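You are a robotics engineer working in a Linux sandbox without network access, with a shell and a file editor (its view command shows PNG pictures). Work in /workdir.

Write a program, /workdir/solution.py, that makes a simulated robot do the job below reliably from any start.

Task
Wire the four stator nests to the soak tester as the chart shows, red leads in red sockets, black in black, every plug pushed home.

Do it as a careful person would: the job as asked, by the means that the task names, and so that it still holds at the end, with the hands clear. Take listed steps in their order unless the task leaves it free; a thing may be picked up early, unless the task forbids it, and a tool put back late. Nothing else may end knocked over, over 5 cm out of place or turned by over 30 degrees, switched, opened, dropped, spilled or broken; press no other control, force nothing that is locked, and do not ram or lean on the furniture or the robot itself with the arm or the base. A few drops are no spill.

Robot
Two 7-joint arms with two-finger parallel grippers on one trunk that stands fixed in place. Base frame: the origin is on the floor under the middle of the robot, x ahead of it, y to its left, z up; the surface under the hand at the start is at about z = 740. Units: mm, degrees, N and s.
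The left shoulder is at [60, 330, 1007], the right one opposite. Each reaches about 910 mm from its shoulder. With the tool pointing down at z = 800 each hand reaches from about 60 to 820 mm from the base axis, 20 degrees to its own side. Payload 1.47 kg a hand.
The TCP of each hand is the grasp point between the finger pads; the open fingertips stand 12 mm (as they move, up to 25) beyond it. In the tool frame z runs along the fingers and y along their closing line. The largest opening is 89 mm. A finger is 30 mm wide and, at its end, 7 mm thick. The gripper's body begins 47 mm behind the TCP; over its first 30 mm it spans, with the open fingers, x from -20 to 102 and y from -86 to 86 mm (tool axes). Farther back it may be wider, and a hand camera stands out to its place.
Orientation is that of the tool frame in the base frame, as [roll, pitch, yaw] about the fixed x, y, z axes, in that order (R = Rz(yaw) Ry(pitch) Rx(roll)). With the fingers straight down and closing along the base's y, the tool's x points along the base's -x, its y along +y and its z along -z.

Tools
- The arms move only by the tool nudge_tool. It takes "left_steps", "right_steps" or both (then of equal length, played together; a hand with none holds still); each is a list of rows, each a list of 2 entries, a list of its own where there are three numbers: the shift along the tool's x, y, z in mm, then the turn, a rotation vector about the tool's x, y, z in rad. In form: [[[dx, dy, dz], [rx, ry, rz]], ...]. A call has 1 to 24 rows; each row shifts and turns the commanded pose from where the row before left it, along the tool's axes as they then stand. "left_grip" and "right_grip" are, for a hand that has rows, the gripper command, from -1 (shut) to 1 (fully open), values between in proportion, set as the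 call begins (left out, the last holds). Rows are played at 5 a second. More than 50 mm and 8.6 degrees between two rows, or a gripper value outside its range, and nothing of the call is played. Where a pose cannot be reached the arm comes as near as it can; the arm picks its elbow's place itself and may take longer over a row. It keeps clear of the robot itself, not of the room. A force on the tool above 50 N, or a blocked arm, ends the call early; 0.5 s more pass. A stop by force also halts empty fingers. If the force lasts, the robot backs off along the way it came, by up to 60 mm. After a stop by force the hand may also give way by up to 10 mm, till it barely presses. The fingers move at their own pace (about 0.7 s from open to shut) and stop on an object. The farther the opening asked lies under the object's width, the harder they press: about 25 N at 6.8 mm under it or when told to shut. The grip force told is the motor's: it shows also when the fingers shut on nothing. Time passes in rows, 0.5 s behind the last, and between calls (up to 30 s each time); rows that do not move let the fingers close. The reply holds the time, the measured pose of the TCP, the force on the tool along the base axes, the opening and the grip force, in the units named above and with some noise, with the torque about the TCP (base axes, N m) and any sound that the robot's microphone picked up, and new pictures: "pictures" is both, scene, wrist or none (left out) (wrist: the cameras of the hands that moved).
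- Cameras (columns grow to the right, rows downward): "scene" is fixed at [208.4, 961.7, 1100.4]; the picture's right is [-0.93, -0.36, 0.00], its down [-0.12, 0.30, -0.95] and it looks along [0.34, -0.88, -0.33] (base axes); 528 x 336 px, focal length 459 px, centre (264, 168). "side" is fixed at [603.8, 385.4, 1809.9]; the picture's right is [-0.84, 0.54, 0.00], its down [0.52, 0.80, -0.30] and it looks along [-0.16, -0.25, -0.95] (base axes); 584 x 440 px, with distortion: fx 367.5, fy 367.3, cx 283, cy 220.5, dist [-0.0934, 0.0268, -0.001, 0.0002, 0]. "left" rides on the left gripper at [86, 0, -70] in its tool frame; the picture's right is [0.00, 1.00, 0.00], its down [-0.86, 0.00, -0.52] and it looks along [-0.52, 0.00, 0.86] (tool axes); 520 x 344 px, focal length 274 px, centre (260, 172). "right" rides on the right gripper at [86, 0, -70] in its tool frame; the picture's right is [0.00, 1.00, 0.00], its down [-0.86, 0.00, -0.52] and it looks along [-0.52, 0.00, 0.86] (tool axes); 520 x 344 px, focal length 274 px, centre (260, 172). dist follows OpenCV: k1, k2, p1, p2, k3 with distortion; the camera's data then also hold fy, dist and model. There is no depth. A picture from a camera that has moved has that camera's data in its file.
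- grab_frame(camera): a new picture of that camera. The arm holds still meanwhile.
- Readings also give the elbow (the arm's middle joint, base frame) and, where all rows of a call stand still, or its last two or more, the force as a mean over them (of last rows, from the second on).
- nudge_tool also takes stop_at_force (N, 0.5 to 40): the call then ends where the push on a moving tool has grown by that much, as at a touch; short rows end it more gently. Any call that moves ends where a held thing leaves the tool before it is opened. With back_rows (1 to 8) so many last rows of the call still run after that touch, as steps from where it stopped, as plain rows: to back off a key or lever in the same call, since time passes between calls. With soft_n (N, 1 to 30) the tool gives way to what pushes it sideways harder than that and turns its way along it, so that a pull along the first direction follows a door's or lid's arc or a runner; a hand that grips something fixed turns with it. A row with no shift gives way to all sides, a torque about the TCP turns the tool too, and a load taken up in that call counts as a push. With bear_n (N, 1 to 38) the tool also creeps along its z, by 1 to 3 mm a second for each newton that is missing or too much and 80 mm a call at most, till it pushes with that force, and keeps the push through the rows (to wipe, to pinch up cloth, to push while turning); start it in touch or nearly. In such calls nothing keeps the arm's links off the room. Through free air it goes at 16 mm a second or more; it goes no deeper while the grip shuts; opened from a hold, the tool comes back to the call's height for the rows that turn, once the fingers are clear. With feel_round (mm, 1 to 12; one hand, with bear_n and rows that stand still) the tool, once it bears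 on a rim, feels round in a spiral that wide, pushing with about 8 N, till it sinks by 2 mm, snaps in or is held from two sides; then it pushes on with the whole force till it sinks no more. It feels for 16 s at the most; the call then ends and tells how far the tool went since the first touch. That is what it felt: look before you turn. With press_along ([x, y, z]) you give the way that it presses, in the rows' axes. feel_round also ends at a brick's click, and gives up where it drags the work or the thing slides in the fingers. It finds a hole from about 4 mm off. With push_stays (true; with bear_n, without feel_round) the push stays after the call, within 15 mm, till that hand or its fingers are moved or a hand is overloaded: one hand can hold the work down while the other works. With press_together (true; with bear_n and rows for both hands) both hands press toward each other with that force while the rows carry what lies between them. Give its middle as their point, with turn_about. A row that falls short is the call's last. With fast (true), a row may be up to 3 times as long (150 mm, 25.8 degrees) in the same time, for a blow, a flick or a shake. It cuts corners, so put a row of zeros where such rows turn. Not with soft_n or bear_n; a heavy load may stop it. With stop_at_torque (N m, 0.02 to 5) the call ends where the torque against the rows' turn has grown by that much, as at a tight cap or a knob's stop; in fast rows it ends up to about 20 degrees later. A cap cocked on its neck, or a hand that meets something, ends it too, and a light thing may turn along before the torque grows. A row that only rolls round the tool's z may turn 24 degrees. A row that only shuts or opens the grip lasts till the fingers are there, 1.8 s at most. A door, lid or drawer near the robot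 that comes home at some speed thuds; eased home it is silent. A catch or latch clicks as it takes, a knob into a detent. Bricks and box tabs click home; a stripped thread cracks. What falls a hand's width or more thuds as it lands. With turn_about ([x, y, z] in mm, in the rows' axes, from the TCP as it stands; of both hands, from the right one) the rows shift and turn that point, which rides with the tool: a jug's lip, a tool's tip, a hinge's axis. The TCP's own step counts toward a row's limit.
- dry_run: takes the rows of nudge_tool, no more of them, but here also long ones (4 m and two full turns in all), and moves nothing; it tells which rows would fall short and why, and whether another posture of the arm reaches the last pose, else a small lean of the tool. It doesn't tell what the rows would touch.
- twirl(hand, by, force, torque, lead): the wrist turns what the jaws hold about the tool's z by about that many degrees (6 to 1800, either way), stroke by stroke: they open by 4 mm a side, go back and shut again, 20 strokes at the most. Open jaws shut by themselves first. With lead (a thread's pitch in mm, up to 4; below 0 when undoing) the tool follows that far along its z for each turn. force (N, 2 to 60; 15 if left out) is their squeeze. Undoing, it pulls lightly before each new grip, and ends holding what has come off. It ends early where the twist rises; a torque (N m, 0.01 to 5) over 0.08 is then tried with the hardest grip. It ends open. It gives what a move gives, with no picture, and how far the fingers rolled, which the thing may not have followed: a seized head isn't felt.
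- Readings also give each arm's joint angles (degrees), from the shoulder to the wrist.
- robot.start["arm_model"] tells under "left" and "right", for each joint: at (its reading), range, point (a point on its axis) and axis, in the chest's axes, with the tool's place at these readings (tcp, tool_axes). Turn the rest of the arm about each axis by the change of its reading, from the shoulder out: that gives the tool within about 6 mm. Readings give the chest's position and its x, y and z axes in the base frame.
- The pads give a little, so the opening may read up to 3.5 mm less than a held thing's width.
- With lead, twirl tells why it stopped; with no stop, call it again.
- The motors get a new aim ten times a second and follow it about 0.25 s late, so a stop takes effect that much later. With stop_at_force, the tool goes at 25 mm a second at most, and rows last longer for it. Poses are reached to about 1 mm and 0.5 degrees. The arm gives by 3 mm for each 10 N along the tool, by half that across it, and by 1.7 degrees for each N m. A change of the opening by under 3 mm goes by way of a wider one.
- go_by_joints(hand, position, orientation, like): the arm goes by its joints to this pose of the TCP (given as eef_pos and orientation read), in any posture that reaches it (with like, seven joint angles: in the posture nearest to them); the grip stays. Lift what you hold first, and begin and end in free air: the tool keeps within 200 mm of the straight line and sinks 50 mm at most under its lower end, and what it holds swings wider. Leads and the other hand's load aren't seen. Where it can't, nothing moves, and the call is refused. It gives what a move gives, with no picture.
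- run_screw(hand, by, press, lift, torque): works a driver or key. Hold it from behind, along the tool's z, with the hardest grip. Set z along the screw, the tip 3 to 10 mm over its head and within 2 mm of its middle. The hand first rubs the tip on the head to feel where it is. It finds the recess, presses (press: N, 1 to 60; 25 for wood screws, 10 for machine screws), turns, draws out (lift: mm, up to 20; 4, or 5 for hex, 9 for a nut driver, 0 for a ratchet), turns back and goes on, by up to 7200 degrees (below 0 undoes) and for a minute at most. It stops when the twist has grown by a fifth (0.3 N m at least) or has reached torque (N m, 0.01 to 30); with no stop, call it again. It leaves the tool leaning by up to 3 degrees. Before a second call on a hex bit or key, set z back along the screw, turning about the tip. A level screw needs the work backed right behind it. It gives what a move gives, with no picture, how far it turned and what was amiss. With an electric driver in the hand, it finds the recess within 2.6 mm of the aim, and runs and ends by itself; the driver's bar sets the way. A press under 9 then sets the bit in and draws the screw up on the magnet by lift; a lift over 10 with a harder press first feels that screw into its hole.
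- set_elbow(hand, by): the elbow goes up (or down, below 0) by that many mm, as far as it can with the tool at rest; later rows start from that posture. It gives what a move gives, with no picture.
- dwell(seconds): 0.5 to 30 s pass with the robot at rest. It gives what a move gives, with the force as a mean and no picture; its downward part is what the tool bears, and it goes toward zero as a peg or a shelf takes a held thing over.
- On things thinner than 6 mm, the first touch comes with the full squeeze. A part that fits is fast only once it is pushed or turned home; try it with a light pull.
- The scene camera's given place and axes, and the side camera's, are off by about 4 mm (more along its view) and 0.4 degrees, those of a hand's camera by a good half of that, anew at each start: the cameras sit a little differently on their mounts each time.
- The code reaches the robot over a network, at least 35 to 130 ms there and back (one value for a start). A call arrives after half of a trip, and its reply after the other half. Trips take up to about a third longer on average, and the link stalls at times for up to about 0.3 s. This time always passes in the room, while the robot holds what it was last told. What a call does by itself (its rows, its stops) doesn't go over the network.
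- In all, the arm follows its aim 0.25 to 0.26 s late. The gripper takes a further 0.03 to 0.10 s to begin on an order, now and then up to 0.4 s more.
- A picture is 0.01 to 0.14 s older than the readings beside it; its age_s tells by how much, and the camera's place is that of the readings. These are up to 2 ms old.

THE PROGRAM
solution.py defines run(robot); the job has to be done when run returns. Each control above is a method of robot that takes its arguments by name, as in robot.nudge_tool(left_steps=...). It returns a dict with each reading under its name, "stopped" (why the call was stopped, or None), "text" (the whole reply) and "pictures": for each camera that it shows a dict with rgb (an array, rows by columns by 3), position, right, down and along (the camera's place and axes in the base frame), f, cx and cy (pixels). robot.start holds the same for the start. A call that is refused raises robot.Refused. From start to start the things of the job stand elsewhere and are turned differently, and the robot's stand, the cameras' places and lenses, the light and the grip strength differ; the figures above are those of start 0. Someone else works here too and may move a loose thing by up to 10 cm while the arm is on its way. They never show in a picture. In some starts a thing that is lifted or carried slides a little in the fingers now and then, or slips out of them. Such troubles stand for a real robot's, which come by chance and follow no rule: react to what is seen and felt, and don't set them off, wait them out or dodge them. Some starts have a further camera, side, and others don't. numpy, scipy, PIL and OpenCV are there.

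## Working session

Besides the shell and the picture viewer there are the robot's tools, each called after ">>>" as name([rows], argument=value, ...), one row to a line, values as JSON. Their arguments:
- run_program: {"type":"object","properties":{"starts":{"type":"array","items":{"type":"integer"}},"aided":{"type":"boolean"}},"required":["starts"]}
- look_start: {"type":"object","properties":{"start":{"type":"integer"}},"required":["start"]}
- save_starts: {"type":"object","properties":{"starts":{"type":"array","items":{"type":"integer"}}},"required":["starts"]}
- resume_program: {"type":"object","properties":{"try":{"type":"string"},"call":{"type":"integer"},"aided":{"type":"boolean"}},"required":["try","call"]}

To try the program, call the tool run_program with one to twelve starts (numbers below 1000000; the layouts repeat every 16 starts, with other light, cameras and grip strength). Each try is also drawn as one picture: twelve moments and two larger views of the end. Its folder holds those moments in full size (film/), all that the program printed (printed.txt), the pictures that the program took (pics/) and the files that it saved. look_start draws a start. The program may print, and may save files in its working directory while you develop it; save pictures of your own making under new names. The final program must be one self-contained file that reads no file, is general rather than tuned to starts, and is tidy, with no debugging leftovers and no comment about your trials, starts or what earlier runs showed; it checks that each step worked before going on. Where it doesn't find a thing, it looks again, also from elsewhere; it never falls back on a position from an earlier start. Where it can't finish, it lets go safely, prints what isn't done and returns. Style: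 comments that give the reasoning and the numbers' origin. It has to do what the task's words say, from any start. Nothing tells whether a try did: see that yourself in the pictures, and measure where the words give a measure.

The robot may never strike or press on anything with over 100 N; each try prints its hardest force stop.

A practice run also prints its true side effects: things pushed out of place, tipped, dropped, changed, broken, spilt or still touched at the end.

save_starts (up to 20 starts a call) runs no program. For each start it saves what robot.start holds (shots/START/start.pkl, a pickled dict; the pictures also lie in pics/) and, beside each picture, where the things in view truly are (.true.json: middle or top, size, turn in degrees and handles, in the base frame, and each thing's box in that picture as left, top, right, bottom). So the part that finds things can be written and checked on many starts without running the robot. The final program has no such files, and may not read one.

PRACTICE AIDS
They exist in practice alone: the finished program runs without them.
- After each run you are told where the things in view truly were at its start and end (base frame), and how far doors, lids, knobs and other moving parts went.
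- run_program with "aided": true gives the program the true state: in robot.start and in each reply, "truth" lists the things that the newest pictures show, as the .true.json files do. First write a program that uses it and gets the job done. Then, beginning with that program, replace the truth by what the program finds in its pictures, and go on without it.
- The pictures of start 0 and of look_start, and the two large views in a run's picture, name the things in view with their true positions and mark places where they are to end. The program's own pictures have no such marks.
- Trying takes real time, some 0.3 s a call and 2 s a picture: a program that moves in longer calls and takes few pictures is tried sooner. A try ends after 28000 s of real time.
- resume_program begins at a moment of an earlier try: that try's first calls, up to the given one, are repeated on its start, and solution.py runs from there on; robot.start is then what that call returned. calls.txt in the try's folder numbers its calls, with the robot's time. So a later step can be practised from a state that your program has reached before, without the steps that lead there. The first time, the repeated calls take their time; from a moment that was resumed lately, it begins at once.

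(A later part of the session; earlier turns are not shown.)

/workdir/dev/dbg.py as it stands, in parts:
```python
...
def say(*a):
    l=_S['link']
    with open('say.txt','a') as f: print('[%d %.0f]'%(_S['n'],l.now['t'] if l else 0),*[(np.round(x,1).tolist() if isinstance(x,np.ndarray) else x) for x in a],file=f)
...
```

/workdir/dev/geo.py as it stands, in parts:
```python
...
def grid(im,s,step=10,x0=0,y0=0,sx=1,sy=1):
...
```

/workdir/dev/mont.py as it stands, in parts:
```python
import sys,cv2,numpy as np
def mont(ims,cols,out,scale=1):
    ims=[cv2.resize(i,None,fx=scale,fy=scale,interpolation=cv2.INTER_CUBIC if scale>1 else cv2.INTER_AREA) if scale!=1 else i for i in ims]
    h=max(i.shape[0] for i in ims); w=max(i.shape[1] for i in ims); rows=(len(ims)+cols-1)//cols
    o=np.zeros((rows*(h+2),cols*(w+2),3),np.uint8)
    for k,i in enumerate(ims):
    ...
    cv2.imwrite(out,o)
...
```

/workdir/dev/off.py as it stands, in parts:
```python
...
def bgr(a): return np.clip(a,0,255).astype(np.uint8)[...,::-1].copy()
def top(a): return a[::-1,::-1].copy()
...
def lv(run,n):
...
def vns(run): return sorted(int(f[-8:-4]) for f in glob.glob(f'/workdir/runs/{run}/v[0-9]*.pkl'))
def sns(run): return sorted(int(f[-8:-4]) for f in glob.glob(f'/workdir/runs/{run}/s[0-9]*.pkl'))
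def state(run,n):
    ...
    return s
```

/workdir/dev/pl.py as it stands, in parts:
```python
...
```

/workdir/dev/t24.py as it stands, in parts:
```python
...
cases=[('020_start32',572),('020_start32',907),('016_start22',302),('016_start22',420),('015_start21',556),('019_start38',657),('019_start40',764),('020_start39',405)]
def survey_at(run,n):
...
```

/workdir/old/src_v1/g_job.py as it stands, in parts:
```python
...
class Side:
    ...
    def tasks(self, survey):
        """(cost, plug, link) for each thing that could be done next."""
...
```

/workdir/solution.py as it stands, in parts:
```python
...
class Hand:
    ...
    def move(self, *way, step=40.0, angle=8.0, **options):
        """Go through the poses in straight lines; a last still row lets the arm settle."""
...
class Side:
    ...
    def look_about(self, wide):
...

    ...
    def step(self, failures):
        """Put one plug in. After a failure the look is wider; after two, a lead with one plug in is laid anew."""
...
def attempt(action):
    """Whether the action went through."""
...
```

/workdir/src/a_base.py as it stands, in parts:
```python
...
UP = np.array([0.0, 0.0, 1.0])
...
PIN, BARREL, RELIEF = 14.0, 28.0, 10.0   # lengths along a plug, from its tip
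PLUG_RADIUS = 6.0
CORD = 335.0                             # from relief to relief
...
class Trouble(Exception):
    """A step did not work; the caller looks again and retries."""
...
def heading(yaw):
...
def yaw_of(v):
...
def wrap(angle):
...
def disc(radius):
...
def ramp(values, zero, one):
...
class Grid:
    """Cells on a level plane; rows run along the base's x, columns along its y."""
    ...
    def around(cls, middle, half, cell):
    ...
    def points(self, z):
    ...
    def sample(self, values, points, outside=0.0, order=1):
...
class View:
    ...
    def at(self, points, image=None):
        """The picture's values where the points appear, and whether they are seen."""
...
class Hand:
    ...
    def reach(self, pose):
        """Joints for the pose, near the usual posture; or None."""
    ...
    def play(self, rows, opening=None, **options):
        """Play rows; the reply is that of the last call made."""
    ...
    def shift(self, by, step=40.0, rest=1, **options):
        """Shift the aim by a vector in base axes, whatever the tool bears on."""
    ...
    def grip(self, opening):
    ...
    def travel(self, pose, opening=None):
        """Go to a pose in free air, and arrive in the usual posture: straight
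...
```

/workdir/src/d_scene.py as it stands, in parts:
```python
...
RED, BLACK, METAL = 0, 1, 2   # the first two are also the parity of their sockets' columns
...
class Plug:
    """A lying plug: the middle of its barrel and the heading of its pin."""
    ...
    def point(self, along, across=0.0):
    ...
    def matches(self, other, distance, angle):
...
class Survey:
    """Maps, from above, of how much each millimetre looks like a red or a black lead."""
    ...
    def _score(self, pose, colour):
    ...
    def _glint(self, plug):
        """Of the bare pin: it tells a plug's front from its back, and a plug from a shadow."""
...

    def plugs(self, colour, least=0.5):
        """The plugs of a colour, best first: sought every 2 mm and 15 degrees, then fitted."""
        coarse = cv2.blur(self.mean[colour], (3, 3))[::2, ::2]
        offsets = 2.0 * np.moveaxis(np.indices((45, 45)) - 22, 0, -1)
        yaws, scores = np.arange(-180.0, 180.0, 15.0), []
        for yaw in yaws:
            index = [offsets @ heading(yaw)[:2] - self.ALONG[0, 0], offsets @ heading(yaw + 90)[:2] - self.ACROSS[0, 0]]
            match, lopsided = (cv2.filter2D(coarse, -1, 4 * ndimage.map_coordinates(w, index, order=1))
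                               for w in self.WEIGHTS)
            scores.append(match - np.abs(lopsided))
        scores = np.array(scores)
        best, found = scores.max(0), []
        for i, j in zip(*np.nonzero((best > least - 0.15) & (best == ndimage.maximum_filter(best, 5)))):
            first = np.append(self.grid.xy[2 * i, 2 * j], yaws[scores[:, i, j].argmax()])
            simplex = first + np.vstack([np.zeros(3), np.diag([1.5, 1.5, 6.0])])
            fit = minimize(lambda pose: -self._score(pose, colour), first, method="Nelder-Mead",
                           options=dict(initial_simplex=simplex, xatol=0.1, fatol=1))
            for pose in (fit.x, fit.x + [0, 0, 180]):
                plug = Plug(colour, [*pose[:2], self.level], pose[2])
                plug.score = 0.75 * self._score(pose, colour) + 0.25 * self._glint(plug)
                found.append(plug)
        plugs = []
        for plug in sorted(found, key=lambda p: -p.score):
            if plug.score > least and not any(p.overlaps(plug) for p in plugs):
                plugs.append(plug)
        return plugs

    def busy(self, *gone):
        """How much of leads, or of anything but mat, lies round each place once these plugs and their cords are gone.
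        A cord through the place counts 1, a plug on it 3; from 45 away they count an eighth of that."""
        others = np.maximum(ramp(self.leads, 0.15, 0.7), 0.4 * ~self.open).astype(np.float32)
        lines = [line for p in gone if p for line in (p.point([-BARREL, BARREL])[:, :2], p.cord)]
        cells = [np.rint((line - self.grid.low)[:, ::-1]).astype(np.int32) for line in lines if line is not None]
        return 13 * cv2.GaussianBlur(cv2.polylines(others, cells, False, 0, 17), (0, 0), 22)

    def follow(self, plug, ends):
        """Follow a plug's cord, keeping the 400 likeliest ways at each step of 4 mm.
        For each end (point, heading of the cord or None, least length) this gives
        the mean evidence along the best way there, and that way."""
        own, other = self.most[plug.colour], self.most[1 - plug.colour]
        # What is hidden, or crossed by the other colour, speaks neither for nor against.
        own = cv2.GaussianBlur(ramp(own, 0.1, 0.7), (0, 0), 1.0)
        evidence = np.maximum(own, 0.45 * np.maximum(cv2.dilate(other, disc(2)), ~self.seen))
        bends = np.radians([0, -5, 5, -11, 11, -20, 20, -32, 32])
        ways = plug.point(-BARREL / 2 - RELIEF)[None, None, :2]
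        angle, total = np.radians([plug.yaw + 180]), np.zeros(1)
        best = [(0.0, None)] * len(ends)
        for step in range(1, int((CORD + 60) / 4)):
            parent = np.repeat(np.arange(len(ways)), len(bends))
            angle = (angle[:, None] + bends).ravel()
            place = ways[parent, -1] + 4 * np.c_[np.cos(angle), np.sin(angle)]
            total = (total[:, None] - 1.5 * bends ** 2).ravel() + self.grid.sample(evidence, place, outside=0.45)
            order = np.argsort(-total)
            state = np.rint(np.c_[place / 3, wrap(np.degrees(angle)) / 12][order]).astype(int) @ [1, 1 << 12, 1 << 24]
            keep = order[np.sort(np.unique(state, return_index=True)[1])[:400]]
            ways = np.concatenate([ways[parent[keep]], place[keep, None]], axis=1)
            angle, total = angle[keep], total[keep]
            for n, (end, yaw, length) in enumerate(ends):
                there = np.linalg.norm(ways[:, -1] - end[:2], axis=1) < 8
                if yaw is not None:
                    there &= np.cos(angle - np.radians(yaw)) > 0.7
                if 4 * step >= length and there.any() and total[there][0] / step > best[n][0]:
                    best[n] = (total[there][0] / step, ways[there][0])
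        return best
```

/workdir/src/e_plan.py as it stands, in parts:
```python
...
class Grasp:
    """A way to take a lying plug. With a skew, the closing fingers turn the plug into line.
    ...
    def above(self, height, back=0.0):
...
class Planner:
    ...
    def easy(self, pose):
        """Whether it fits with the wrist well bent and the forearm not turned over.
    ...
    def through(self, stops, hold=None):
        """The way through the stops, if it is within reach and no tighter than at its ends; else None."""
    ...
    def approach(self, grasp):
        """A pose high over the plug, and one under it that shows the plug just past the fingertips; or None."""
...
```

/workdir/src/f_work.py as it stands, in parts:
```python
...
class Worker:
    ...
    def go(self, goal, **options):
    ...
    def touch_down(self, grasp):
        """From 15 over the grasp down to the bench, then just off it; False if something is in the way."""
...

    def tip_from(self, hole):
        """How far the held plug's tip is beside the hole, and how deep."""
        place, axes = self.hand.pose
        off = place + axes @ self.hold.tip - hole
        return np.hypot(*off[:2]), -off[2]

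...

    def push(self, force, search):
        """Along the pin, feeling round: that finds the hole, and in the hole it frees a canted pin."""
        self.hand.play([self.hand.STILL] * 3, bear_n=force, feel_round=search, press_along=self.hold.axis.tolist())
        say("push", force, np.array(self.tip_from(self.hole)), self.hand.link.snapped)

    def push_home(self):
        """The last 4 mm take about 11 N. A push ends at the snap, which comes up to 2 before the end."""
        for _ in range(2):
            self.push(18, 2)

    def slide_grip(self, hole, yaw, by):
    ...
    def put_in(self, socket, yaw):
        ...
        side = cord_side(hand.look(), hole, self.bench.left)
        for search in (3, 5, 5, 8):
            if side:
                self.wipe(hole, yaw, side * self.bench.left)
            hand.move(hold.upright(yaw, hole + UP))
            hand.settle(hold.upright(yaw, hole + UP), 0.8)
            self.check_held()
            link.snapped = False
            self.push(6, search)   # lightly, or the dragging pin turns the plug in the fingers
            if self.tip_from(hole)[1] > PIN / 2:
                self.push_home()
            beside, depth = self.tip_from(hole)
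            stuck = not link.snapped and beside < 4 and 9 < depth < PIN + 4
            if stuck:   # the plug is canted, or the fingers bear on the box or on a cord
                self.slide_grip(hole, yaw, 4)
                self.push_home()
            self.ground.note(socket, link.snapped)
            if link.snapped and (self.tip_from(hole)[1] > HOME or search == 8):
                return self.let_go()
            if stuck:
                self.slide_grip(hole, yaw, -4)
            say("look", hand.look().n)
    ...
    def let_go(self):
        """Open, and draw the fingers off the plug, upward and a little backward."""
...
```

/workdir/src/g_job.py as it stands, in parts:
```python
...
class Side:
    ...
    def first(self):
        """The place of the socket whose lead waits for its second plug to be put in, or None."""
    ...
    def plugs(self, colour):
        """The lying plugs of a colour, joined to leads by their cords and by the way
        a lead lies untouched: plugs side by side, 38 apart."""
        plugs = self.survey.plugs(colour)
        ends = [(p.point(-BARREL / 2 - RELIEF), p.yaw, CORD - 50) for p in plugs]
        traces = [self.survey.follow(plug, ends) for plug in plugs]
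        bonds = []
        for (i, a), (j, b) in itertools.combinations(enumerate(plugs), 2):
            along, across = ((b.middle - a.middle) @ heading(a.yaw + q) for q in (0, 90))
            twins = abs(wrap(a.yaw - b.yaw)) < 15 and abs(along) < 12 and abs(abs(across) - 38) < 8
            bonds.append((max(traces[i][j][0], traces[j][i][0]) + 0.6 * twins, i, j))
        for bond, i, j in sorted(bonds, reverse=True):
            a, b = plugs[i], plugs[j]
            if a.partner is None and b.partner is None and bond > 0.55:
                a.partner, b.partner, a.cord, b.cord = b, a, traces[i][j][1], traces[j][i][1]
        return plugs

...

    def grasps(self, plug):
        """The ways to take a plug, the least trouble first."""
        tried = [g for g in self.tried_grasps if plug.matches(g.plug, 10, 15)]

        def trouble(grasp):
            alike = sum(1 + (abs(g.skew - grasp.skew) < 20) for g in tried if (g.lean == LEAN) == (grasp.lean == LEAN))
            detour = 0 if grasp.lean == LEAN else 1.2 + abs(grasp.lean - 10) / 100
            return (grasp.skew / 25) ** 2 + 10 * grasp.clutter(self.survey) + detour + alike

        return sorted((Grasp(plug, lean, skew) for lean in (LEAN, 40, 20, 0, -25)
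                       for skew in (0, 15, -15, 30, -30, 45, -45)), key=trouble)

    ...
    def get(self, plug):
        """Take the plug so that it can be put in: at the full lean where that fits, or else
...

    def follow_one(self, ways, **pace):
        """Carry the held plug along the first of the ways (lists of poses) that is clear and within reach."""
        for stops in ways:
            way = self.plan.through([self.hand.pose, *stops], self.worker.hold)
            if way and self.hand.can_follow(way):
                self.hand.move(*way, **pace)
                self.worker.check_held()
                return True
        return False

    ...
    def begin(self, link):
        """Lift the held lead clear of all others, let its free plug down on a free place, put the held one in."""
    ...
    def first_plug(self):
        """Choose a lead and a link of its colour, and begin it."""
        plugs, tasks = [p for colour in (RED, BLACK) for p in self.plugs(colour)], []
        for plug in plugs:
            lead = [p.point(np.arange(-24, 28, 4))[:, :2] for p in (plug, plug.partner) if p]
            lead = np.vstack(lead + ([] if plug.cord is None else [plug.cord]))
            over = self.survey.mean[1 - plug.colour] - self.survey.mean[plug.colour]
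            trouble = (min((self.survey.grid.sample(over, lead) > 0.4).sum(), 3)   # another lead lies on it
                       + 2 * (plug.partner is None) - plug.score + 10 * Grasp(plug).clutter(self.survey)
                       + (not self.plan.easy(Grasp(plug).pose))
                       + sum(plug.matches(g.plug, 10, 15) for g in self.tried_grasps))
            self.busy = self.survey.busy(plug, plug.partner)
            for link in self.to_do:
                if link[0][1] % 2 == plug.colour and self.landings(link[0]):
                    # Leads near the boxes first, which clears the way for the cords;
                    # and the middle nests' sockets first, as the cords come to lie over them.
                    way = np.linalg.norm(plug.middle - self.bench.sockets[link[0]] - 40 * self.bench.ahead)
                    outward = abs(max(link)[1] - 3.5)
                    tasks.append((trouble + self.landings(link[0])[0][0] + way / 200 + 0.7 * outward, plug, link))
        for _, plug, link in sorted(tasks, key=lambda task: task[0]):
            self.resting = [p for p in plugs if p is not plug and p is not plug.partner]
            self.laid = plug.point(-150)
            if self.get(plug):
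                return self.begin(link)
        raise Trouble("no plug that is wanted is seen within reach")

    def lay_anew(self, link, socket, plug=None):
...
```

View /workdir/out/m.png

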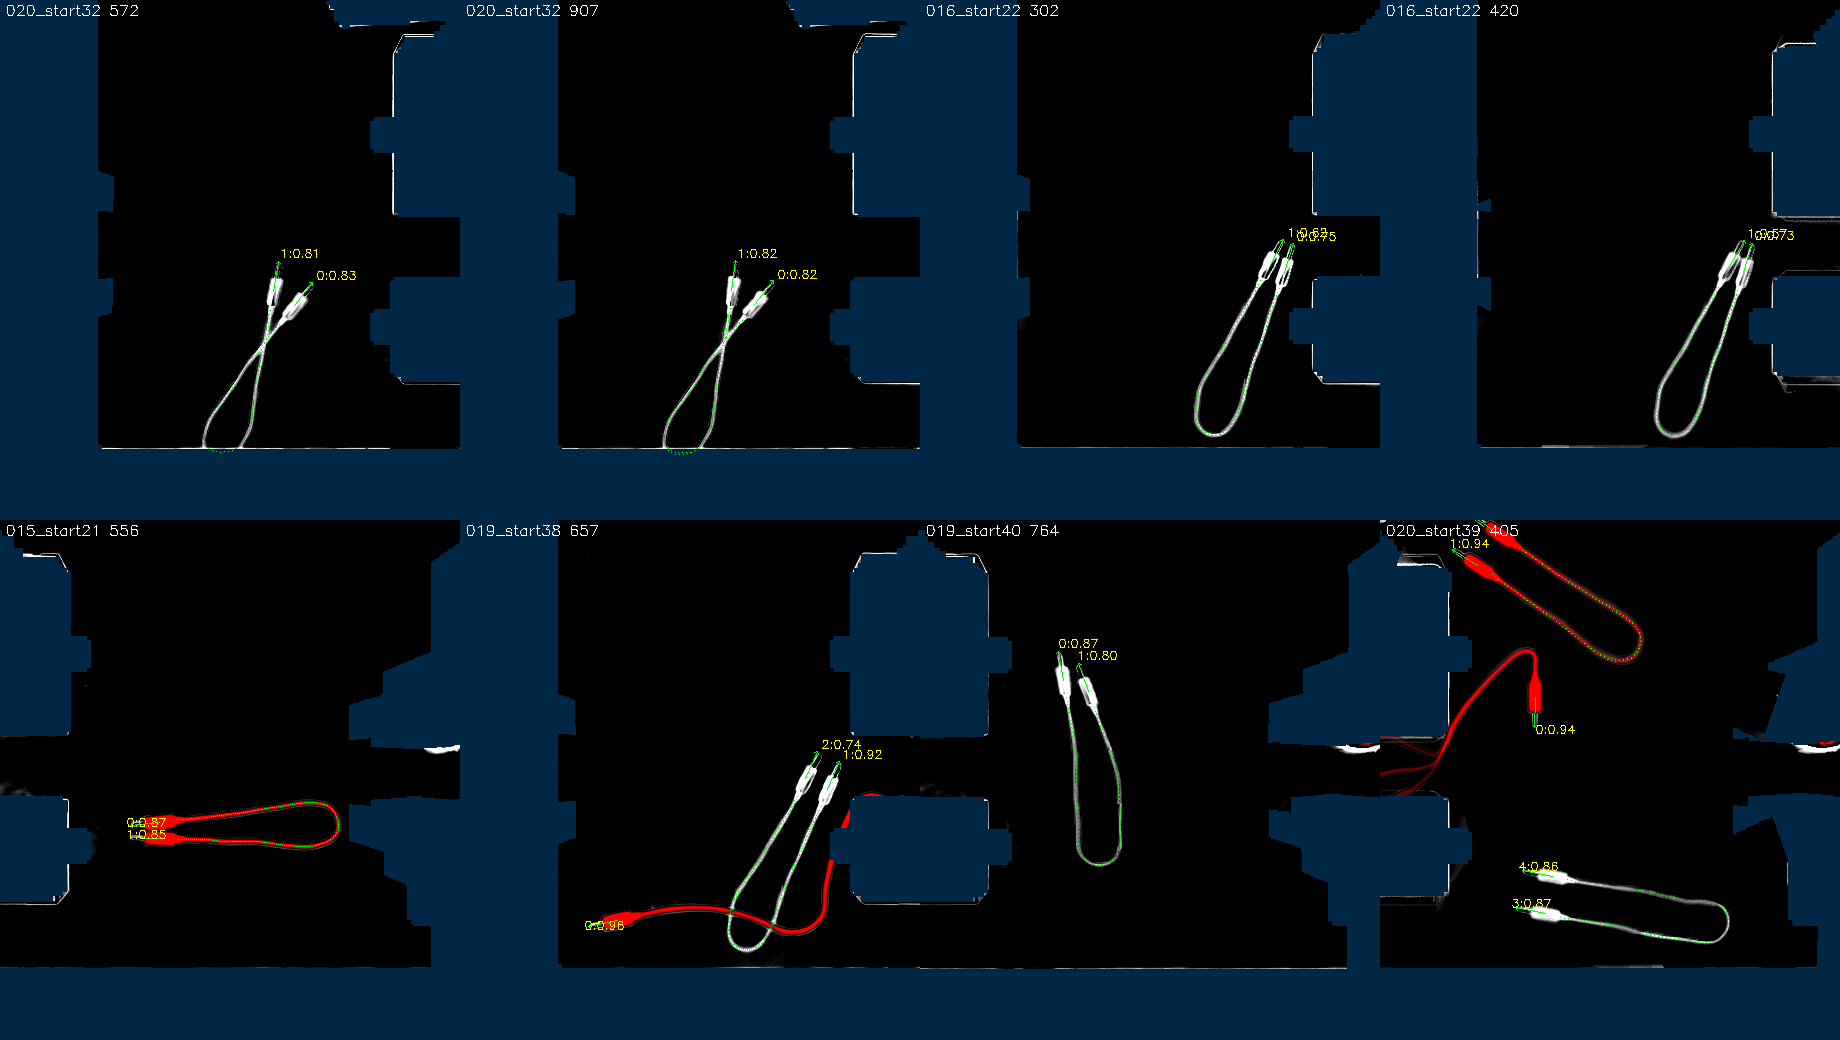

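```bash
cd /workdir && rm -rf old/src_v5 && cp -r src old/src_v5 && python3 - <<'EOF'
import re
def sub(f,a,b):
    s=open(f).read(); assert s.count(a)==1,(f,a,s.count(a)); open(f,'w').write(s.replace(a,b))
f='src/f_work.py'
sub(f,'''    def push(self, force, search):
        """Along the pin, feeling round: that finds the hole, and in the hole it frees a canted pin."""
        self.hand.play([self.hand.STILL] * 3, bear_n=force, feel_round=search, press_along=self.hold.axis.tolist())
        say("push", force, np.array(self.tip_from(self.hole)), self.hand.link.snapped)

    def push_home(self):
        """The last 4 mm take about 11 N. A push ends at the snap, which comes up to 2 before the end."""
        for _ in range(2):
            self.push(18, 2)
''','''    def push(self, force, rows=3, **feeling):
        """Along the pin. Feeling round finds the hole, and in the hole it frees a canted pin."""
        self.hand.play([self.hand.STILL] * rows, bear_n=force, press_along=self.hold.axis.tolist(), **feeling)
        say("push", force, np.array(self.tip_from(self.hole)), self.hand.link.snapped)

    def push_home(self):
        """The last 4 mm take about 11 N. Feeling ends at the snap, up to 2 before the end; a plain push follows."""
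        for _ in range(2):
            self.push(18, feel_round=2)
            if self.hand.link.snapped:
                return self.push(18, rows=6)
''')
sub(f,'''            self.push(6, search)   # lightly, or the dragging pin turns the plug in the fingers
            if self.tip_from(hole)[1] > PIN / 2:
                self.push_home()
            beside, depth = self.tip_from(hole)
            stuck = not link.snapped and beside < 4 and 9 < depth < PIN + 4
''','''            self.push(6, feel_round=search)   # lightly, or the dragging pin turns the plug in the fingers
            beside, depth = self.tip_from(hole)
            if depth > PIN / 2:
                self.push_home()
                depth = self.tip_from(hole)[1]
            stuck = not link.snapped and beside < 4 and 9 < depth < PIN + 5
''')
sub(f,'''    def tip_from(self, hole):''','''    def drag(self, grasp, high, pull):
        """Grip a lying cord and draw it over the mat."""
        hand = self.hand
        hand.travel(high, self.CAGE)
        self.go(grasp.above(15))
        if not self.touch_down(grasp):
            raise Trouble("a finger comes down on something")
        hand.grip(0)
        say("cord", round(hand.opening, 1))
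        if not 1 < hand.opening < PLUG_RADIUS:   # a cord reads about 3
            raise Trouble("the fingers do not close on the cord alone")
        hand.shift(6 * UP, rest=0)
        hand.shift(pull, step=5, stop_at_force=5)
        self.let_go()

    def tip_from(self, hole):''')
f='src/g_job.py'
sub(f,'''    def follow_one(self, ways, **pace):''','''    def draw_back(self, plug):
        """Pull a plug by its cord out from beside another. 70 leave room for the fingers
        on both sides of that one. False if no free piece of the cord is within reach."""
        survey, cord, pulls = self.survey, plug.cord, []
        for i in range(0) if cord is None else range(10, 31, 2):   # the cord's points are 4 apart
            place, yaw = np.append(cord[i], plug.middle[2]), yaw_of(cord[i - 3] - cord[i + 3])
            beside = Plug(None, place, yaw).point(*np.meshgrid(range(-16, 17), [*range(-19, -5), *range(6, 20)]))
            for lean, flip, swerve in itertools.product((0, 20), (0, 180), (0, 35, -35)):
                pull = 70 * heading(yaw_of(place - plug.middle) + swerve)
                on_mat = survey.grid.sample(survey.open, place + pull, order=0)
                if on_mat and survey.grid.sample(survey.most[plug.colour], place) > 0.4:
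                    trouble = 20 * survey.grid.sample(survey.leads, beside).mean() + (i + lean + abs(swerve)) / 100
                    pulls.append((trouble, Grasp(Plug(None, place, yaw + flip), lean), pull))
        for _, grasp, pull in sorted(pulls, key=lambda way: way[0]):
            place, axes = grasp.above(6)
            poses = self.plan.approach(grasp)
            if poses and self.plan.through([(place, axes), (place + pull, axes)]):
                say("DRAG", plug.middle[:2].round(), round(plug.yaw), "at", place[:2].round(), round(grasp.yaw), grasp.lean, pull[:2].round())
                self.tried_grasps.append(Grasp(plug))
                self.worker.drag(grasp, poses[0], pull)
                return True
        return False

    def follow_one(self, ways, **pace):''')
sub(f,'''        for _, plug, link in sorted(tasks, key=lambda task: task[0]):
            self.resting = [p for p in plugs if p is not plug and p is not plug.partner]
            self.laid = plug.point(-150)
            if self.get(plug):
                return self.begin(link)
        raise Trouble("no plug that is wanted is seen within reach")
''','''        tasks.sort(key=lambda task: task[0])
        for _, plug, link in tasks:
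            # An open finger needs 28 between two barrels. Where one way has failed, the other is tried next.
            hemmed = any(0 < np.linalg.norm(p.middle - plug.middle) < 28 for p in plugs)
            if (hemmed + len(self.tried(plug))) % 2 and self.draw_back(plug):
                return
            self.resting = [p for p in plugs if p is not plug and p is not plug.partner]
            self.laid = plug.point(-150)
            if self.get(plug):
                return self.begin(link)
        if not any(self.draw_back(plug) for _, plug, _ in tasks):
            raise Trouble("no plug that is wanted is seen within reach")
''')
sub(f,'''                       + (not self.plan.easy(Grasp(plug).pose))
                       + sum(plug.matches(g.plug, 10, 15) for g in self.tried_grasps))
''','''                       + (not self.plan.easy(Grasp(plug).pose)) + len(self.tried(plug)))
''')
sub(f,'''    def grasps(self, plug):
        """The ways to take a plug, the least trouble first."""
        tried = [g for g in self.tried_grasps if plug.matches(g.plug, 10, 15)]
''','''    def tried(self, plug):
        """The grasps tried so far on a plug lying just like this."""
        return [grasp for grasp in self.tried_grasps if plug.matches(grasp.plug, 10, 15)]

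    def grasps(self, plug):
        """The ways to take a plug, the least trouble first."""
        tried = self.tried(plug)
''')
EOF
cat > dev/t25.py <<'EOF'
exec(open('/workdir/dev/t24.py').read().split("if __name__")[0])
for run,n in cases[:7]:
    S,views=survey_at(run,n); S.worker.drag=lambda *a:None
    print(run,n)
    for p in [p for c in (RED,BLACK) for p in S.plugs(c)]:
        t=time.time(); r=S.draw_back(p); print('   ',r,round(time.time()-t,1))
EOF
python3 dev/t25.py
```

```text
020_start32 572
DRAG [505.0, 369.0] -38 at [407.0, 409.0] -8 0 [-38.0, 59.0]
    True 0.1
    False 0.0
020_start32 907
DRAG [507.0, 369.0] -39 at [409.0, 408.0] -7 0 [-39.0, 58.0]
    True 0.1
DRAG [520.0, 391.0] -7 at [422.0, 432.0] -36 0 [-37.0, 59.0]
    True 0.1
016_start22 302
DRAG [588.0, 349.0] -18 at [525.0, 370.0] 163 0 [-66.0, 22.0]
    True 0.2
DRAG [594.0, 364.0] -29 at [541.0, 395.0] -29 0 [-61.0, 35.0]
    True 0.2
016_start22 420
DRAG [588.0, 350.0] -17 at [525.0, 371.0] 162 0 [-67.0, 21.0]
    True 0.3
DRAG [594.0, 364.0] -29 at [540.0, 394.0] -29 0 [-61.0, 34.0]
    True 0.2
015_start21 556
DRAG [608.0, -218.0] 96 at [615.0, -280.0] 97 0 [7.0, -70.0]
    True 0.2
DRAG [592.0, -219.0] 89 at [589.0, -281.0] 87 0 [-3.0, -70.0]
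    True 0.1
019_start38 657
    False 0.0
DRAG [591.0, 346.0] -23 at [535.0, 370.0] -22 0 [-64.0, 28.0]
    True 0.1
DRAG [602.0, 368.0] -26 at [548.0, 398.0] -31 0 [-61.0, 34.0]
    True 0.2
019_start40 764
DRAG [651.0, -152.0] 9 at [590.0, -162.0] 6 0 [-69.0, -12.0]
    True 0.2
DRAG [640.0, -177.0] 20 at [583.0, -198.0] 18 0 [-65.0, -25.0]
    True 0.2
```

```bash
cd /workdir && cat dev/build.sh; ls runs/020_start32/s0*.pkl | head -3; ls runs/020_start47/s0*.pkl | head -3; sed -n 70,76p runs/020_start47/calls.txt | cut -c1-150
```

```text
#!/bin/sh
cd /workdir && cat src/*.py dev/dbg.py > solution.py && python3 -c "import ast;ast.parse(open('solution.py').read())"
runs/020_start32/s0073.pkl
runs/020_start32/s0111.pkl
runs/020_start32/s0160.pkl
runs/020_start47/s0073.pkl
runs/020_start47/s0106.pkl
runs/020_start47/s0146.pkl
71 61.8 s grab_frame
72 61.9 s dry_run
73 64.2 s nudge_tool
74 65.7 s dry_run
75 68.1 s nudge_tool
76 68.1 s grab_frame
```

```bash
cd /workdir && sh dev/build.sh && cat >> solution.py <<'EOF'
def _t(S):
    S.look_about(False); h=S.hand
    P=[p for c in (RED,BLACK) for p in S.plugs(c) if p.partner]
    for p in P:
        mid=Plug(None,(p.middle+p.partner.middle)/2,p.yaw); g=Grasp(mid,0); a=S.plan.approach(g)
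        if a: break
    h.travel(a[0],70); h.move(g.above(30),g.above(8)); h.shift(-12*UP,step=2,stop_at_force=3); h.shift(1.5*UP); h.grip(26); h.grip(50); h.shift(60*UP)
    say('squeezed',mid.middle)
    S.look_about(False)
    P=[q for q in S.plugs(p.colour) if np.linalg.norm(q.middle-mid.middle)<40]
    say([(q.middle.round(),q.yaw) for q in P])
    say(S.draw_back(P[0]))
    for _ in range(2): S.step(0)
RESUME=('020_start47',73,_t)
EOF
```

```text
(no output)
```

>>> resume_program(try="020_start47", call=73, aided=true)

```text
start 47: the program ran to its end; ended at 223 s after 101 calls; force stops 0; side effects: none; picture: runs/021_start47/film.png
truly, at the start (base frame, mm): red lead middle [381.0, 480.0, 743.0]; red plug middle [400.0, 372.0, 746.0], turned -163.0 degrees; red plug middle [436.0, 385.0, 746.0], turned -163.0 degrees; black lead middle [432.0, -350.0, 743.0]; black plug middle [428.0, -240.0, 746.0], turned -14.0 degrees; black plug middle [465.0, -245.0, 746.0], turned -180.0 degrees; red lead middle [526.0, -316.0, 743.0]; red plug middle [504.0, -209.0, 746.0], turned -172.0 degrees; red plug middle [542.0, -208.0, 746.0], turned -144.0 degrees; black lead middle [499.0, 425.0, 743.0]; black plug middle [517.0, 317.0, 746.0], turned -168.0 degrees; black plug middle [553.0, 330.0, 746.0], turned 29.0 degrees; red lead middle [581.0, 516.0, 744.0]; red plug middle [559.0, 414.0, 746.0], turned -173.0 degrees; red plug middle [602.0, 403.0, 746.0], turned -178.0 degrees; black lead middle [659.0, -319.0, 743.0]
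truly, at the end (base frame, mm): red lead middle [381.0, 480.0, 743.0]; red plug middle [400.0, 372.0, 746.0], turned -163.0 degrees; red plug middle [436.0, 385.0, 746.0], turned -163.0 degrees; black lead middle [432.0, -350.0, 743.0]; black plug middle [428.0, -240.0, 746.0], turned -14.0 degrees; black plug middle [465.0, -245.0, 746.0], turned -180.0 degrees; red lead middle [526.0, -316.0, 743.0]; red plug middle [504.0, -209.0, 746.0], turned -172.0 degrees; red plug middle [542.0, -208.0, 746.0], turned -144.0 degrees; black lead middle [597.0, 116.0, 846.0]; black plug middle [504.0, 195.0, 782.0], turned -144.0 degrees; black plug middle [617.0, -1.0, 782.0], turned 120.0 degrees; red lead middle [582.0, 516.0, 744.0]; red plug middle [571.0, 413.0, 746.0], turned -175.0 degrees; red plug middle [587.0, 404.0, 746.0], turned 179.0 degrees; black lead middle [659.0, -319.0, 743.0]
TRUTH  -- -- -- -- -- b0 -- -- | -- b0 -- -- -- -- -- -- |
real 398 s, cpu 22
```

```bash
cd /workdir && cat runs/021_start47/say.txt | cut -c1-200; python3 dev/pl.py 021_start47 125 12
```

```text
[87 85] squeezed [579.7, 410.4, 745.9]
[95 90] [(array([571., 415., 746.]), np.float64(-84.0823527882174))]
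[95 90] False
[101 96] TAKE [517.0, 319.0] -70 60.0 0 cl 0.0
[105 110] close [0.6, -1.3, 0.0] 0 0.96
[108 114] touch -0.1
[111 116] slip -1.0 1.65 12.1
[114 120] SPREAD [504.0, 480.0] 90 286 -0.2 top [505.0, 290.0, 1167.0]
[117 123] CARRY black 1 psi -160.0 0
[122 140] push 6 [0.7, 10.7] False
[123 145] push 18 [1.1, 16.5] True
[124 146] push 18 [1.2, 16.4] True
[132 154] Z black1 0
[135 156] loose [(266, 31, 0.9, True)] of 3 2
[135 156] TAKE [527.0, 459.0] 120 60.0 0 cl 0.0
[139 166] close [-1.3, 2.8, 0.0] 1 0.8
[143 172] touch -0.0
[146 174] slip 1.0 1.22 12.4
[148 175] CARRY black C psi -160.0 4
[157 196] push 6 [1.3, 9.3] False
[158 206] push 18 [2.7, 14.9] True
[159 207] push 18 [4.1, 15.1] True
[169 218] Z blackC 0
021_start47 J[12, 8, 9, 143, -79, 21, -66] 
  125 d(0.0 0.0 0.0) lean -30.9 roll 0.1 F(-0 1 0) w28.2 
  127 d(12.3 1.7 74.5) lean -30.9 roll 0.1 F(0 -0 0) w28.2 
  129 d(11.6 1.3 162.9) lean -30.9 roll 0.1 F(-0 -0 -0) w28.2 
  131 d(-148.0 180.7 156.9) lean 11.6 roll -0.4 F(-0 -0 0) w28.2 
  134 d(-203.5 330.8 155.5) lean 12.3 roll 0.3 F(-1 -0 -0) w28.2 
  136 d(-144.3 175.1 165.2) lean 15.2 roll 0.0 F(1 -1 -0) w28.2 
```

```bash
cd /workdir && cat > dev/t26.py <<'EOF'
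exec(open('/workdir/dev/off.py').read())
run='021_start47'; S=state(run,101); ns=[k for k in vns(run) if 87<k<=95]; print(ns)
views=[lv(run,k) for k in ns]; mid=S.bench.point(0,S.hand.side*(S.bench.end+190))
S.survey=Survey(S.ground,views,mid,(350,260))
plugs=[p for c in (RED,BLACK) for p in S.survey.plugs(c,0.2)]
print([(p.colour,p.middle[:2].round().tolist(),round(p.yaw),round(float(p.score),2)) for p in plugs])
g=Grid.around([580,430],np.array([70,70]),0.25)
ims=[top(bgr(v.at(g.points(746))[0]*1.3)) for v in views]+[top(bgr(np.dstack([255*S.survey.grid.sample(S.survey.mean[0],g.xy)]*3)))]
cv2.imwrite('/workdir/out/m.png',np.hstack(ims))
EOF
python3 dev/t26.py
```

```text
[92, 95]
[(0, [399.0, 374.0], -70, 0.94), (0, [435.0, 387.0], -70, 0.93), (0, [571.0, 415.0], -84, 0.86), (0, [584.0, 404.0], -65, 0.4), (0, [600.0, 539.0], -124, 0.21), (1, [553.0, 331.0], -70, 0.94), (1, [517.0, 319.0], -70, 0.94), (1, [695.0, 401.0], -60, 0.92), (1, [662.0, 381.0], -58, 0.92), (1, [430.0, 255.0], -95, 0.22)]
```

View /workdir/out/m.png

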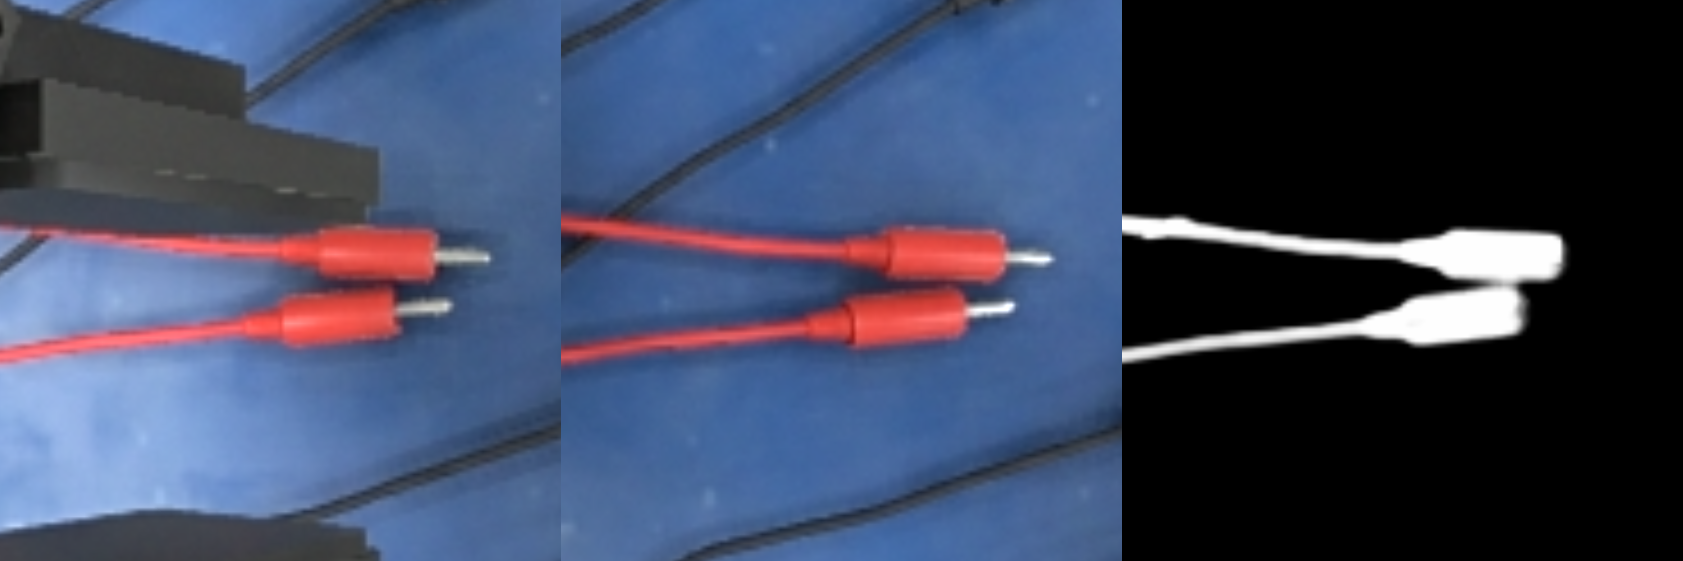

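```bash
cd /workdir && cat >> dev/t26.py <<'EOF'
s=S.survey
for pose in ([587,405,-91],[586,405,-90],[586,405,-88],[587,406,-90]):
    p=Plug(0,[*pose[:2],s.level],pose[2]); print(pose,s._score(np.array(pose,float),0),s._glint(p))
self=s; colour=0
coarse = cv2.blur(self.mean[colour], (3, 3))[::2, ::2]
offsets = 2.0 * np.moveaxis(np.indices((45, 45)) - 22, 0, -1)
yaws, scores = np.arange(-180.0, 180.0, 15.0), []
for yaw in yaws:
    index = [offsets @ heading(yaw)[:2] - self.ALONG[0, 0], offsets @ heading(yaw + 90)[:2] - self.ACROSS[0, 0]]
    match, lopsided = (cv2.filter2D(coarse, -1, 4 * ndimage.map_coordinates(w, index, order=1)) for w in self.WEIGHTS)
    scores.append(match - np.abs(lopsided))
scores=np.array(scores); i,j=np.rint((np.array([587,405])-s.grid.low)/2).astype(int)
print(scores.max(0)[i-3:i+4,j-4:j+5]); print(yaws[scores.argmax(0)][i-3:i+4,j-4:j+5])
EOF
python3 dev/t26.py
```

```text
[92, 95]
[(0, [399.0, 374.0], -70, 0.94), (0, [435.0, 387.0], -70, 0.93), (0, [571.0, 415.0], -84, 0.86), (0, [584.0, 404.0], -65, 0.4), (0, [600.0, 539.0], -124, 0.21), (1, [553.0, 331.0], -70, 0.94), (1, [517.0, 319.0], -70, 0.94), (1, [695.0, 401.0], -60, 0.92), (1, [662.0, 381.0], -58, 0.92), (1, [430.0, 255.0], -95, 0.22)]
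[587, 405, -91] 0.7810038075805525 0.9474308
[586, 405, -90] 0.7292319341582991 0.9513562
[586, 405, -88] 0.631441951574564 0.95546573
[587, 406, -90] 0.7616627605140011 0.898336
[[0.17 0.2  0.35 0.38 0.39 0.36 0.36 0.38 0.39]
 [0.25 0.29 0.4  0.45 0.44 0.39 0.34 0.33 0.33]
 [0.31 0.4  0.4  0.39 0.4  0.39 0.37 0.37 0.34]
 [0.3  0.29 0.27 0.27 0.3  0.31 0.28 0.24 0.25]
 [0.23 0.21 0.18 0.18 0.18 0.15 0.17 0.16 0.19]
 [0.18 0.17 0.15 0.14 0.13 0.13 0.16 0.14 0.11]
 [0.19 0.16 0.12 0.11 0.08 0.1  0.13 0.12 0.09]]
[[-135.  -30.  -30.  -30.  -60.  -60.   15.   30.   30.]
 [-105.  -60.  -60.  -60.  -60.  -60. -120.   15.   45.]
 [ -60.  -60.  -60. -105. -105. -105.   75.   75.   75.]
 [ -60.  -60.  -60.  -90.  -90.  -90.  -90.   75.   75.]
 [ -45.  -45.  -45.   45.   45.   45.   15.   15.   30.]
 [ -15.  -15.   30.   30.   45.   15.   15.   15.   30.]
 [ -15.  -15.   15.   30.   45.   15.   15.   15.   15.]]
```

```bash
cd /workdir && python3 - <<'EOF'
def sub(f,a,b):
    s=open(f).read(); assert s.count(a)==1,(f,a,s.count(a)); open(f,'w').write(s.replace(a,b))
f='src/d_scene.py'
sub(f,'''sought every 2 mm and 15 degrees, then fitted."""
        coarse = cv2.blur(self.mean[colour], (3, 3))[::2, ::2]
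        offsets = 2.0 * np.moveaxis(np.indices((45, 45)) - 22, 0, -1)
''','''sought every 15 degrees, then fitted."""
        offsets = np.moveaxis(np.indices((89, 89)) - 44, 0, -1)
''')
sub(f,'''cv2.filter2D(coarse, -1, 4 * ndimage.map_coordinates(w, index, order=1))''','''cv2.filter2D(self.mean[colour], -1, ndimage.map_coordinates(w, index, order=1))''')
sub(f,'''ndimage.maximum_filter(best, 5)))):
            first = np.append(self.grid.xy[2 * i, 2 * j],''','''ndimage.maximum_filter(best, 9)))):
            first = np.append(self.grid.xy[i, j],''')
EOF
cat > dev/t27.py <<'EOF'
exec(open('/workdir/dev/off.py').read())
import re,textwrap
old=open('/workdir/old/src_v5/d_scene.py').read(); i=old.index('    def plugs(self, colour, least'); j=old.index('    def busy')
ns_={}; exec(textwrap.dedent(old[i:j]),globals(),ns_); oldplugs=ns_['plugs']
T=[0,0]; N=0
for run in sys.argv[1:]:
    for sn in sns(run):
        S=state(run,sn); views=[]
        for k in vns(run):
            if k>sn:
                v=lv(run,k)
                if v.tcp[2]<900 or k>sn+16: break
                views.append(v)
        if not views: continue
        mid=S.bench.point(0,S.hand.side*(S.bench.end+190)); s=Survey(S.ground,views[:4],mid,(350,260))
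        for c in (0,1):
            t=time.time(); A=oldplugs(s,c); T[0]+=time.time()-t; t=time.time(); B=s.plugs(c); T[1]+=time.time()-t; N+=len(B)
            for nm,X,Y in(('lost',A,B),('new',B,A)):
                for p in X:
                    if not any(p.matches(q,3,5) for q in Y): print(run,sn,nm,c,p.middle[:2].round(),round(p.yaw),round(float(p.score),2),flush=True)
print(T,N)
EOF
python3 dev/t26.py | head -2; (python3 dev/t27.py 020_start32 020_start34 020_start35 016_start22 019_start38 > out/a.txt &  python3 dev/t27.py 020_start39 020_start42 020_start47 015_start21 019_start40 > out/b.txt; wait); cat out/a.txt out/b.txt
```

```text
[92, 95]
[(0, [399.0, 374.0], -70, 0.94), (0, [435.0, 387.0], -70, 0.93), (0, [586.0, 405.0], -92, 0.87), (0, [571.0, 415.0], -84, 0.86), (0, [593.0, 490.0], -122, 0.22), (0, [585.0, 455.0], 97, 0.2), (1, [553.0, 331.0], -70, 0.94), (1, [517.0, 319.0], -70, 0.94), (1, [695.0, 401.0], -60, 0.92), (1, [662.0, 382.0], -57, 0.92), (1, [426.0, 218.0], 90, 0.3), (1, [430.0, 254.0], -95, 0.22), (1, [775.0, 214.0], 90, 0.21)]
016_start22 156 lost 1 [610. 370.] -80 0.59
016_start22 156 new 1 [610. 369.] -86 0.79
016_start22 468 new 1 [591. 359.] -44 0.57
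016_start22 917 lost 1 [590. 357.] -43 0.62
016_start22 917 new 1 [590. 342.] -32 0.69
[106.90009117126465, 345.9315276145935] 404
020_start39 111 lost 1 [751. 219.] -100 0.73
020_start39 111 new 1 [751. 218.] -93 0.92
020_start39 226 lost 1 [751. 219.] -100 0.74
020_start39 226 new 1 [751. 218.] -93 0.93
020_start39 261 lost 1 [788. 216.] -101 0.75
020_start39 261 lost 1 [751. 219.] -100 0.75
020_start39 261 new 1 [751. 217.] -92 0.93
020_start39 261 new 1 [788. 215.] -93 0.93
020_start39 507 lost 1 [789. 216.] -101 0.75
020_start39 507 new 1 [788. 215.] -94 0.94
020_start47 382 lost 1 [ 465. -248.] 78 0.75
020_start47 382 new 1 [ 465. -248.] 83 0.9
015_start21 642 new 0 [ 592. -219.] 87 0.83
[96.1199586391449, 309.09399580955505] 399
```

```bash
cd /workdir && grep -n "follow(" src/*.py && python3 - <<'EOF'
def sub(f,a,b):
    s=open(f).read(); assert s.count(a)==1,(f,a,s.count(a)); open(f,'w').write(s.replace(a,b))
f='src/d_scene.py'
s=open(f).read(); i=s.index('    def follow(self, plug, ends):')
s=s[:i]+'''    def follow(self, plug, length):
        """Follow a plug's cord in steps of 4. After each step this gives the 400 likeliest
        ways, the best first, with their headings (radians) and their mean evidence."""
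        own, other = self.most[plug.colour], self.most[1 - plug.colour]
        # What is hidden, or crossed by the other colour, speaks neither for nor against.
        own = cv2.GaussianBlur(ramp(own, 0.1, 0.7), (0, 0), 1.0)
        evidence = np.maximum(own, 0.45 * np.maximum(cv2.dilate(other, disc(2)), ~self.seen))
        bends = np.radians([0, -5, 5, -11, 11, -20, 20, -32, 32])
        ways = plug.point(-BARREL / 2 - RELIEF)[None, None, :2]
        angle, total = np.radians([plug.yaw + 180]), np.zeros(1)
        for step in range(1, int(length / 4)):
            parent = np.repeat(np.arange(len(ways)), len(bends))
            angle = (angle[:, None] + bends).ravel()
            place = ways[parent, -1] + 4 * np.c_[np.cos(angle), np.sin(angle)]
            total = (total[:, None] - 1.5 * bends ** 2).ravel() + self.grid.sample(evidence, place, outside=0.45)
            order = np.argsort(-total)
            state = np.rint(np.c_[place / 3, wrap(np.degrees(angle)) / 12][order]).astype(int) @ [1, 1 << 12, 1 << 24]
            keep = order[np.sort(np.unique(state, return_index=True)[1])[:400]]
            ways = np.concatenate([ways[parent[keep]], place[keep, None]], axis=1)
            angle, total = angle[keep], total[keep]
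            yield ways, angle, total / step

    def cords(self, plug, others):
        """For each of the others, the best way from this plug of about a cord's length: (evidence, way)."""
        best = [(0.0, None)] * len(others)
        for ways, angle, evidence in itertools.islice(self.follow(plug, CORD + 60), int((CORD - 50) / 4), None):
            for n, other in enumerate(others):
                there = np.linalg.norm(ways[:, -1] - other.point(-BARREL / 2 - RELIEF)[:2], axis=1) < 8
                there &= np.cos(angle - np.radians(other.yaw)) > 0.7
                if there.any() and evidence[there][0] > best[n][0]:
                    best[n] = (evidence[there][0], ways[there][0])
        return best
'''
open(f,'w').write(s)
f='src/g_job.py'
sub(f,'''        ends = [(p.point(-BARREL / 2 - RELIEF), p.yaw, CORD - 50) for p in plugs]
        traces = [self.survey.follow(plug, ends) for plug in plugs]
''','''        traces = [self.survey.cords(plug, plugs) for plug in plugs]
''')
sub(f,'''        survey, cord, pulls = self.survey, plug.cord, []
        for i in range(0) if cord is None else range(10, 31, 2):   # the cord's points are 4 apart
''','''        survey, pulls = self.survey, []
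        cord = [ways[0] for ways, _, _ in survey.follow(plug, 150)][-1]
        for i in range(10, 31, 2):   # 40 to 120 behind the plug
''')
EOF
python3 dev/t25.py
```

```text
src/a_base.py:317:    def can_follow(self, way):
src/a_base.py:363:        if not (usual and self.can_follow(way)):
src/a_base.py:368:                if not self.can_follow(way):
src/d_scene.py:219:    def follow(self, plug, ends):
src/f_work.py:41:            if hand.can_follow([goal]):
src/f_work.py:242:        if place[2] < self.bench.floor + CLEAR - 50 and hand.can_follow(way):
src/g_job.py:74:        traces = [self.survey.follow(plug, ends) for plug in plugs]
src/g_job.py:214:            if way and self.hand.can_follow(way):
src/g_job.py:228:                if way and hand.can_follow(way + [home]):
020_start32 572
DRAG [505.0, 369.0] -39 at [424.0, 430.0] -35 0 [-56.0, 42.0]
    True 0.2
DRAG [520.0, 389.0] -9 at [420.0, 407.0] -7 0 [-49.0, 50.0]
    True 0.2
020_start32 907
DRAG [506.0, 368.0] -40 at [426.0, 429.0] -34 0 [-56.0, 42.0]
    True 0.1
DRAG [521.0, 391.0] -7 at [421.0, 406.0] -6 0 [-51.0, 48.0]
    True 0.1
016_start22 302
DRAG [588.0, 349.0] -18 at [525.0, 370.0] 162 0 [-66.0, 22.0]
    True 0.1
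DRAG [594.0, 364.0] -29 at [541.0, 395.0] -30 0 [-61.0, 35.0]
    True 0.1
016_start22 420
DRAG [588.0, 350.0] -17 at [525.0, 371.0] 163 0 [-67.0, 21.0]
    True 0.2
DRAG [594.0, 364.0] -29 at [540.0, 394.0] -29 0 [-61.0, 34.0]
    True 0.2
015_start21 556
DRAG [608.0, -218.0] 96 at [615.0, -280.0] 97 0 [8.0, -70.0]
    True 0.2
DRAG [592.0, -219.0] 89 at [589.0, -281.0] 87 0 [-3.0, -70.0]
    True 0.2
019_start38 657
DRAG [460.0, 556.0] 103 at [472.0, 496.0] 94 0 [13.0, -69.0]
    True 0.2
DRAG [591.0, 346.0] -23 at [535.0, 370.0] -22 0 [-64.0, 28.0]
    True 0.1
DRAG [602.0, 368.0] -25 at [548.0, 397.0] -33 0 [-61.0, 33.0]
    True 0.1
019_start40 764
DRAG [651.0, -152.0] 10 at [590.0, -162.0] 7 0 [-69.0, -12.0]
    True 0.1
DRAG [640.0, -177.0] 20 at [583.0, -198.0] 18 0 [-65.0, -25.0]
    True 0.1
```

```bash
cd /workdir && sh dev/build.sh && cat >> solution.py <<'EOF'
def _t(S):
    h=S.hand
    for c in (RED,BLACK):
        S.look_about(False)
        P=[p for p in S.plugs(c) if p.partner]
        for p in P:
            mid=Plug(None,(p.middle+p.partner.middle)/2,p.yaw); g=Grasp(mid,0); a=S.plan.approach(g)
            if a: break
        h.travel(a[0],70); h.move(g.above(30),g.above(8)); h.shift(-12*UP,step=2,stop_at_force=3); h.shift(1.5*UP); h.grip(26); h.grip(50); h.shift(60*UP)
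        say('squeezed',mid.middle)
        S.look_about(False)
        P=[q for q in S.plugs(p.colour) if np.linalg.norm(q.middle-mid.middle)<40]
        say([(q.middle.round(),q.yaw) for q in P])
        say(attempt(lambda:S.draw_back(P[0])))
    S.look_about(False)
    say([(q.middle.round(),round(q.yaw),q.partner is not None) for c in (0,1) for q in S.plugs(c)])
    for _ in range(4): attempt(lambda:S.step(0))
RESUME=('020_start47',73,_t)
EOF
```

```text
(no output)
```

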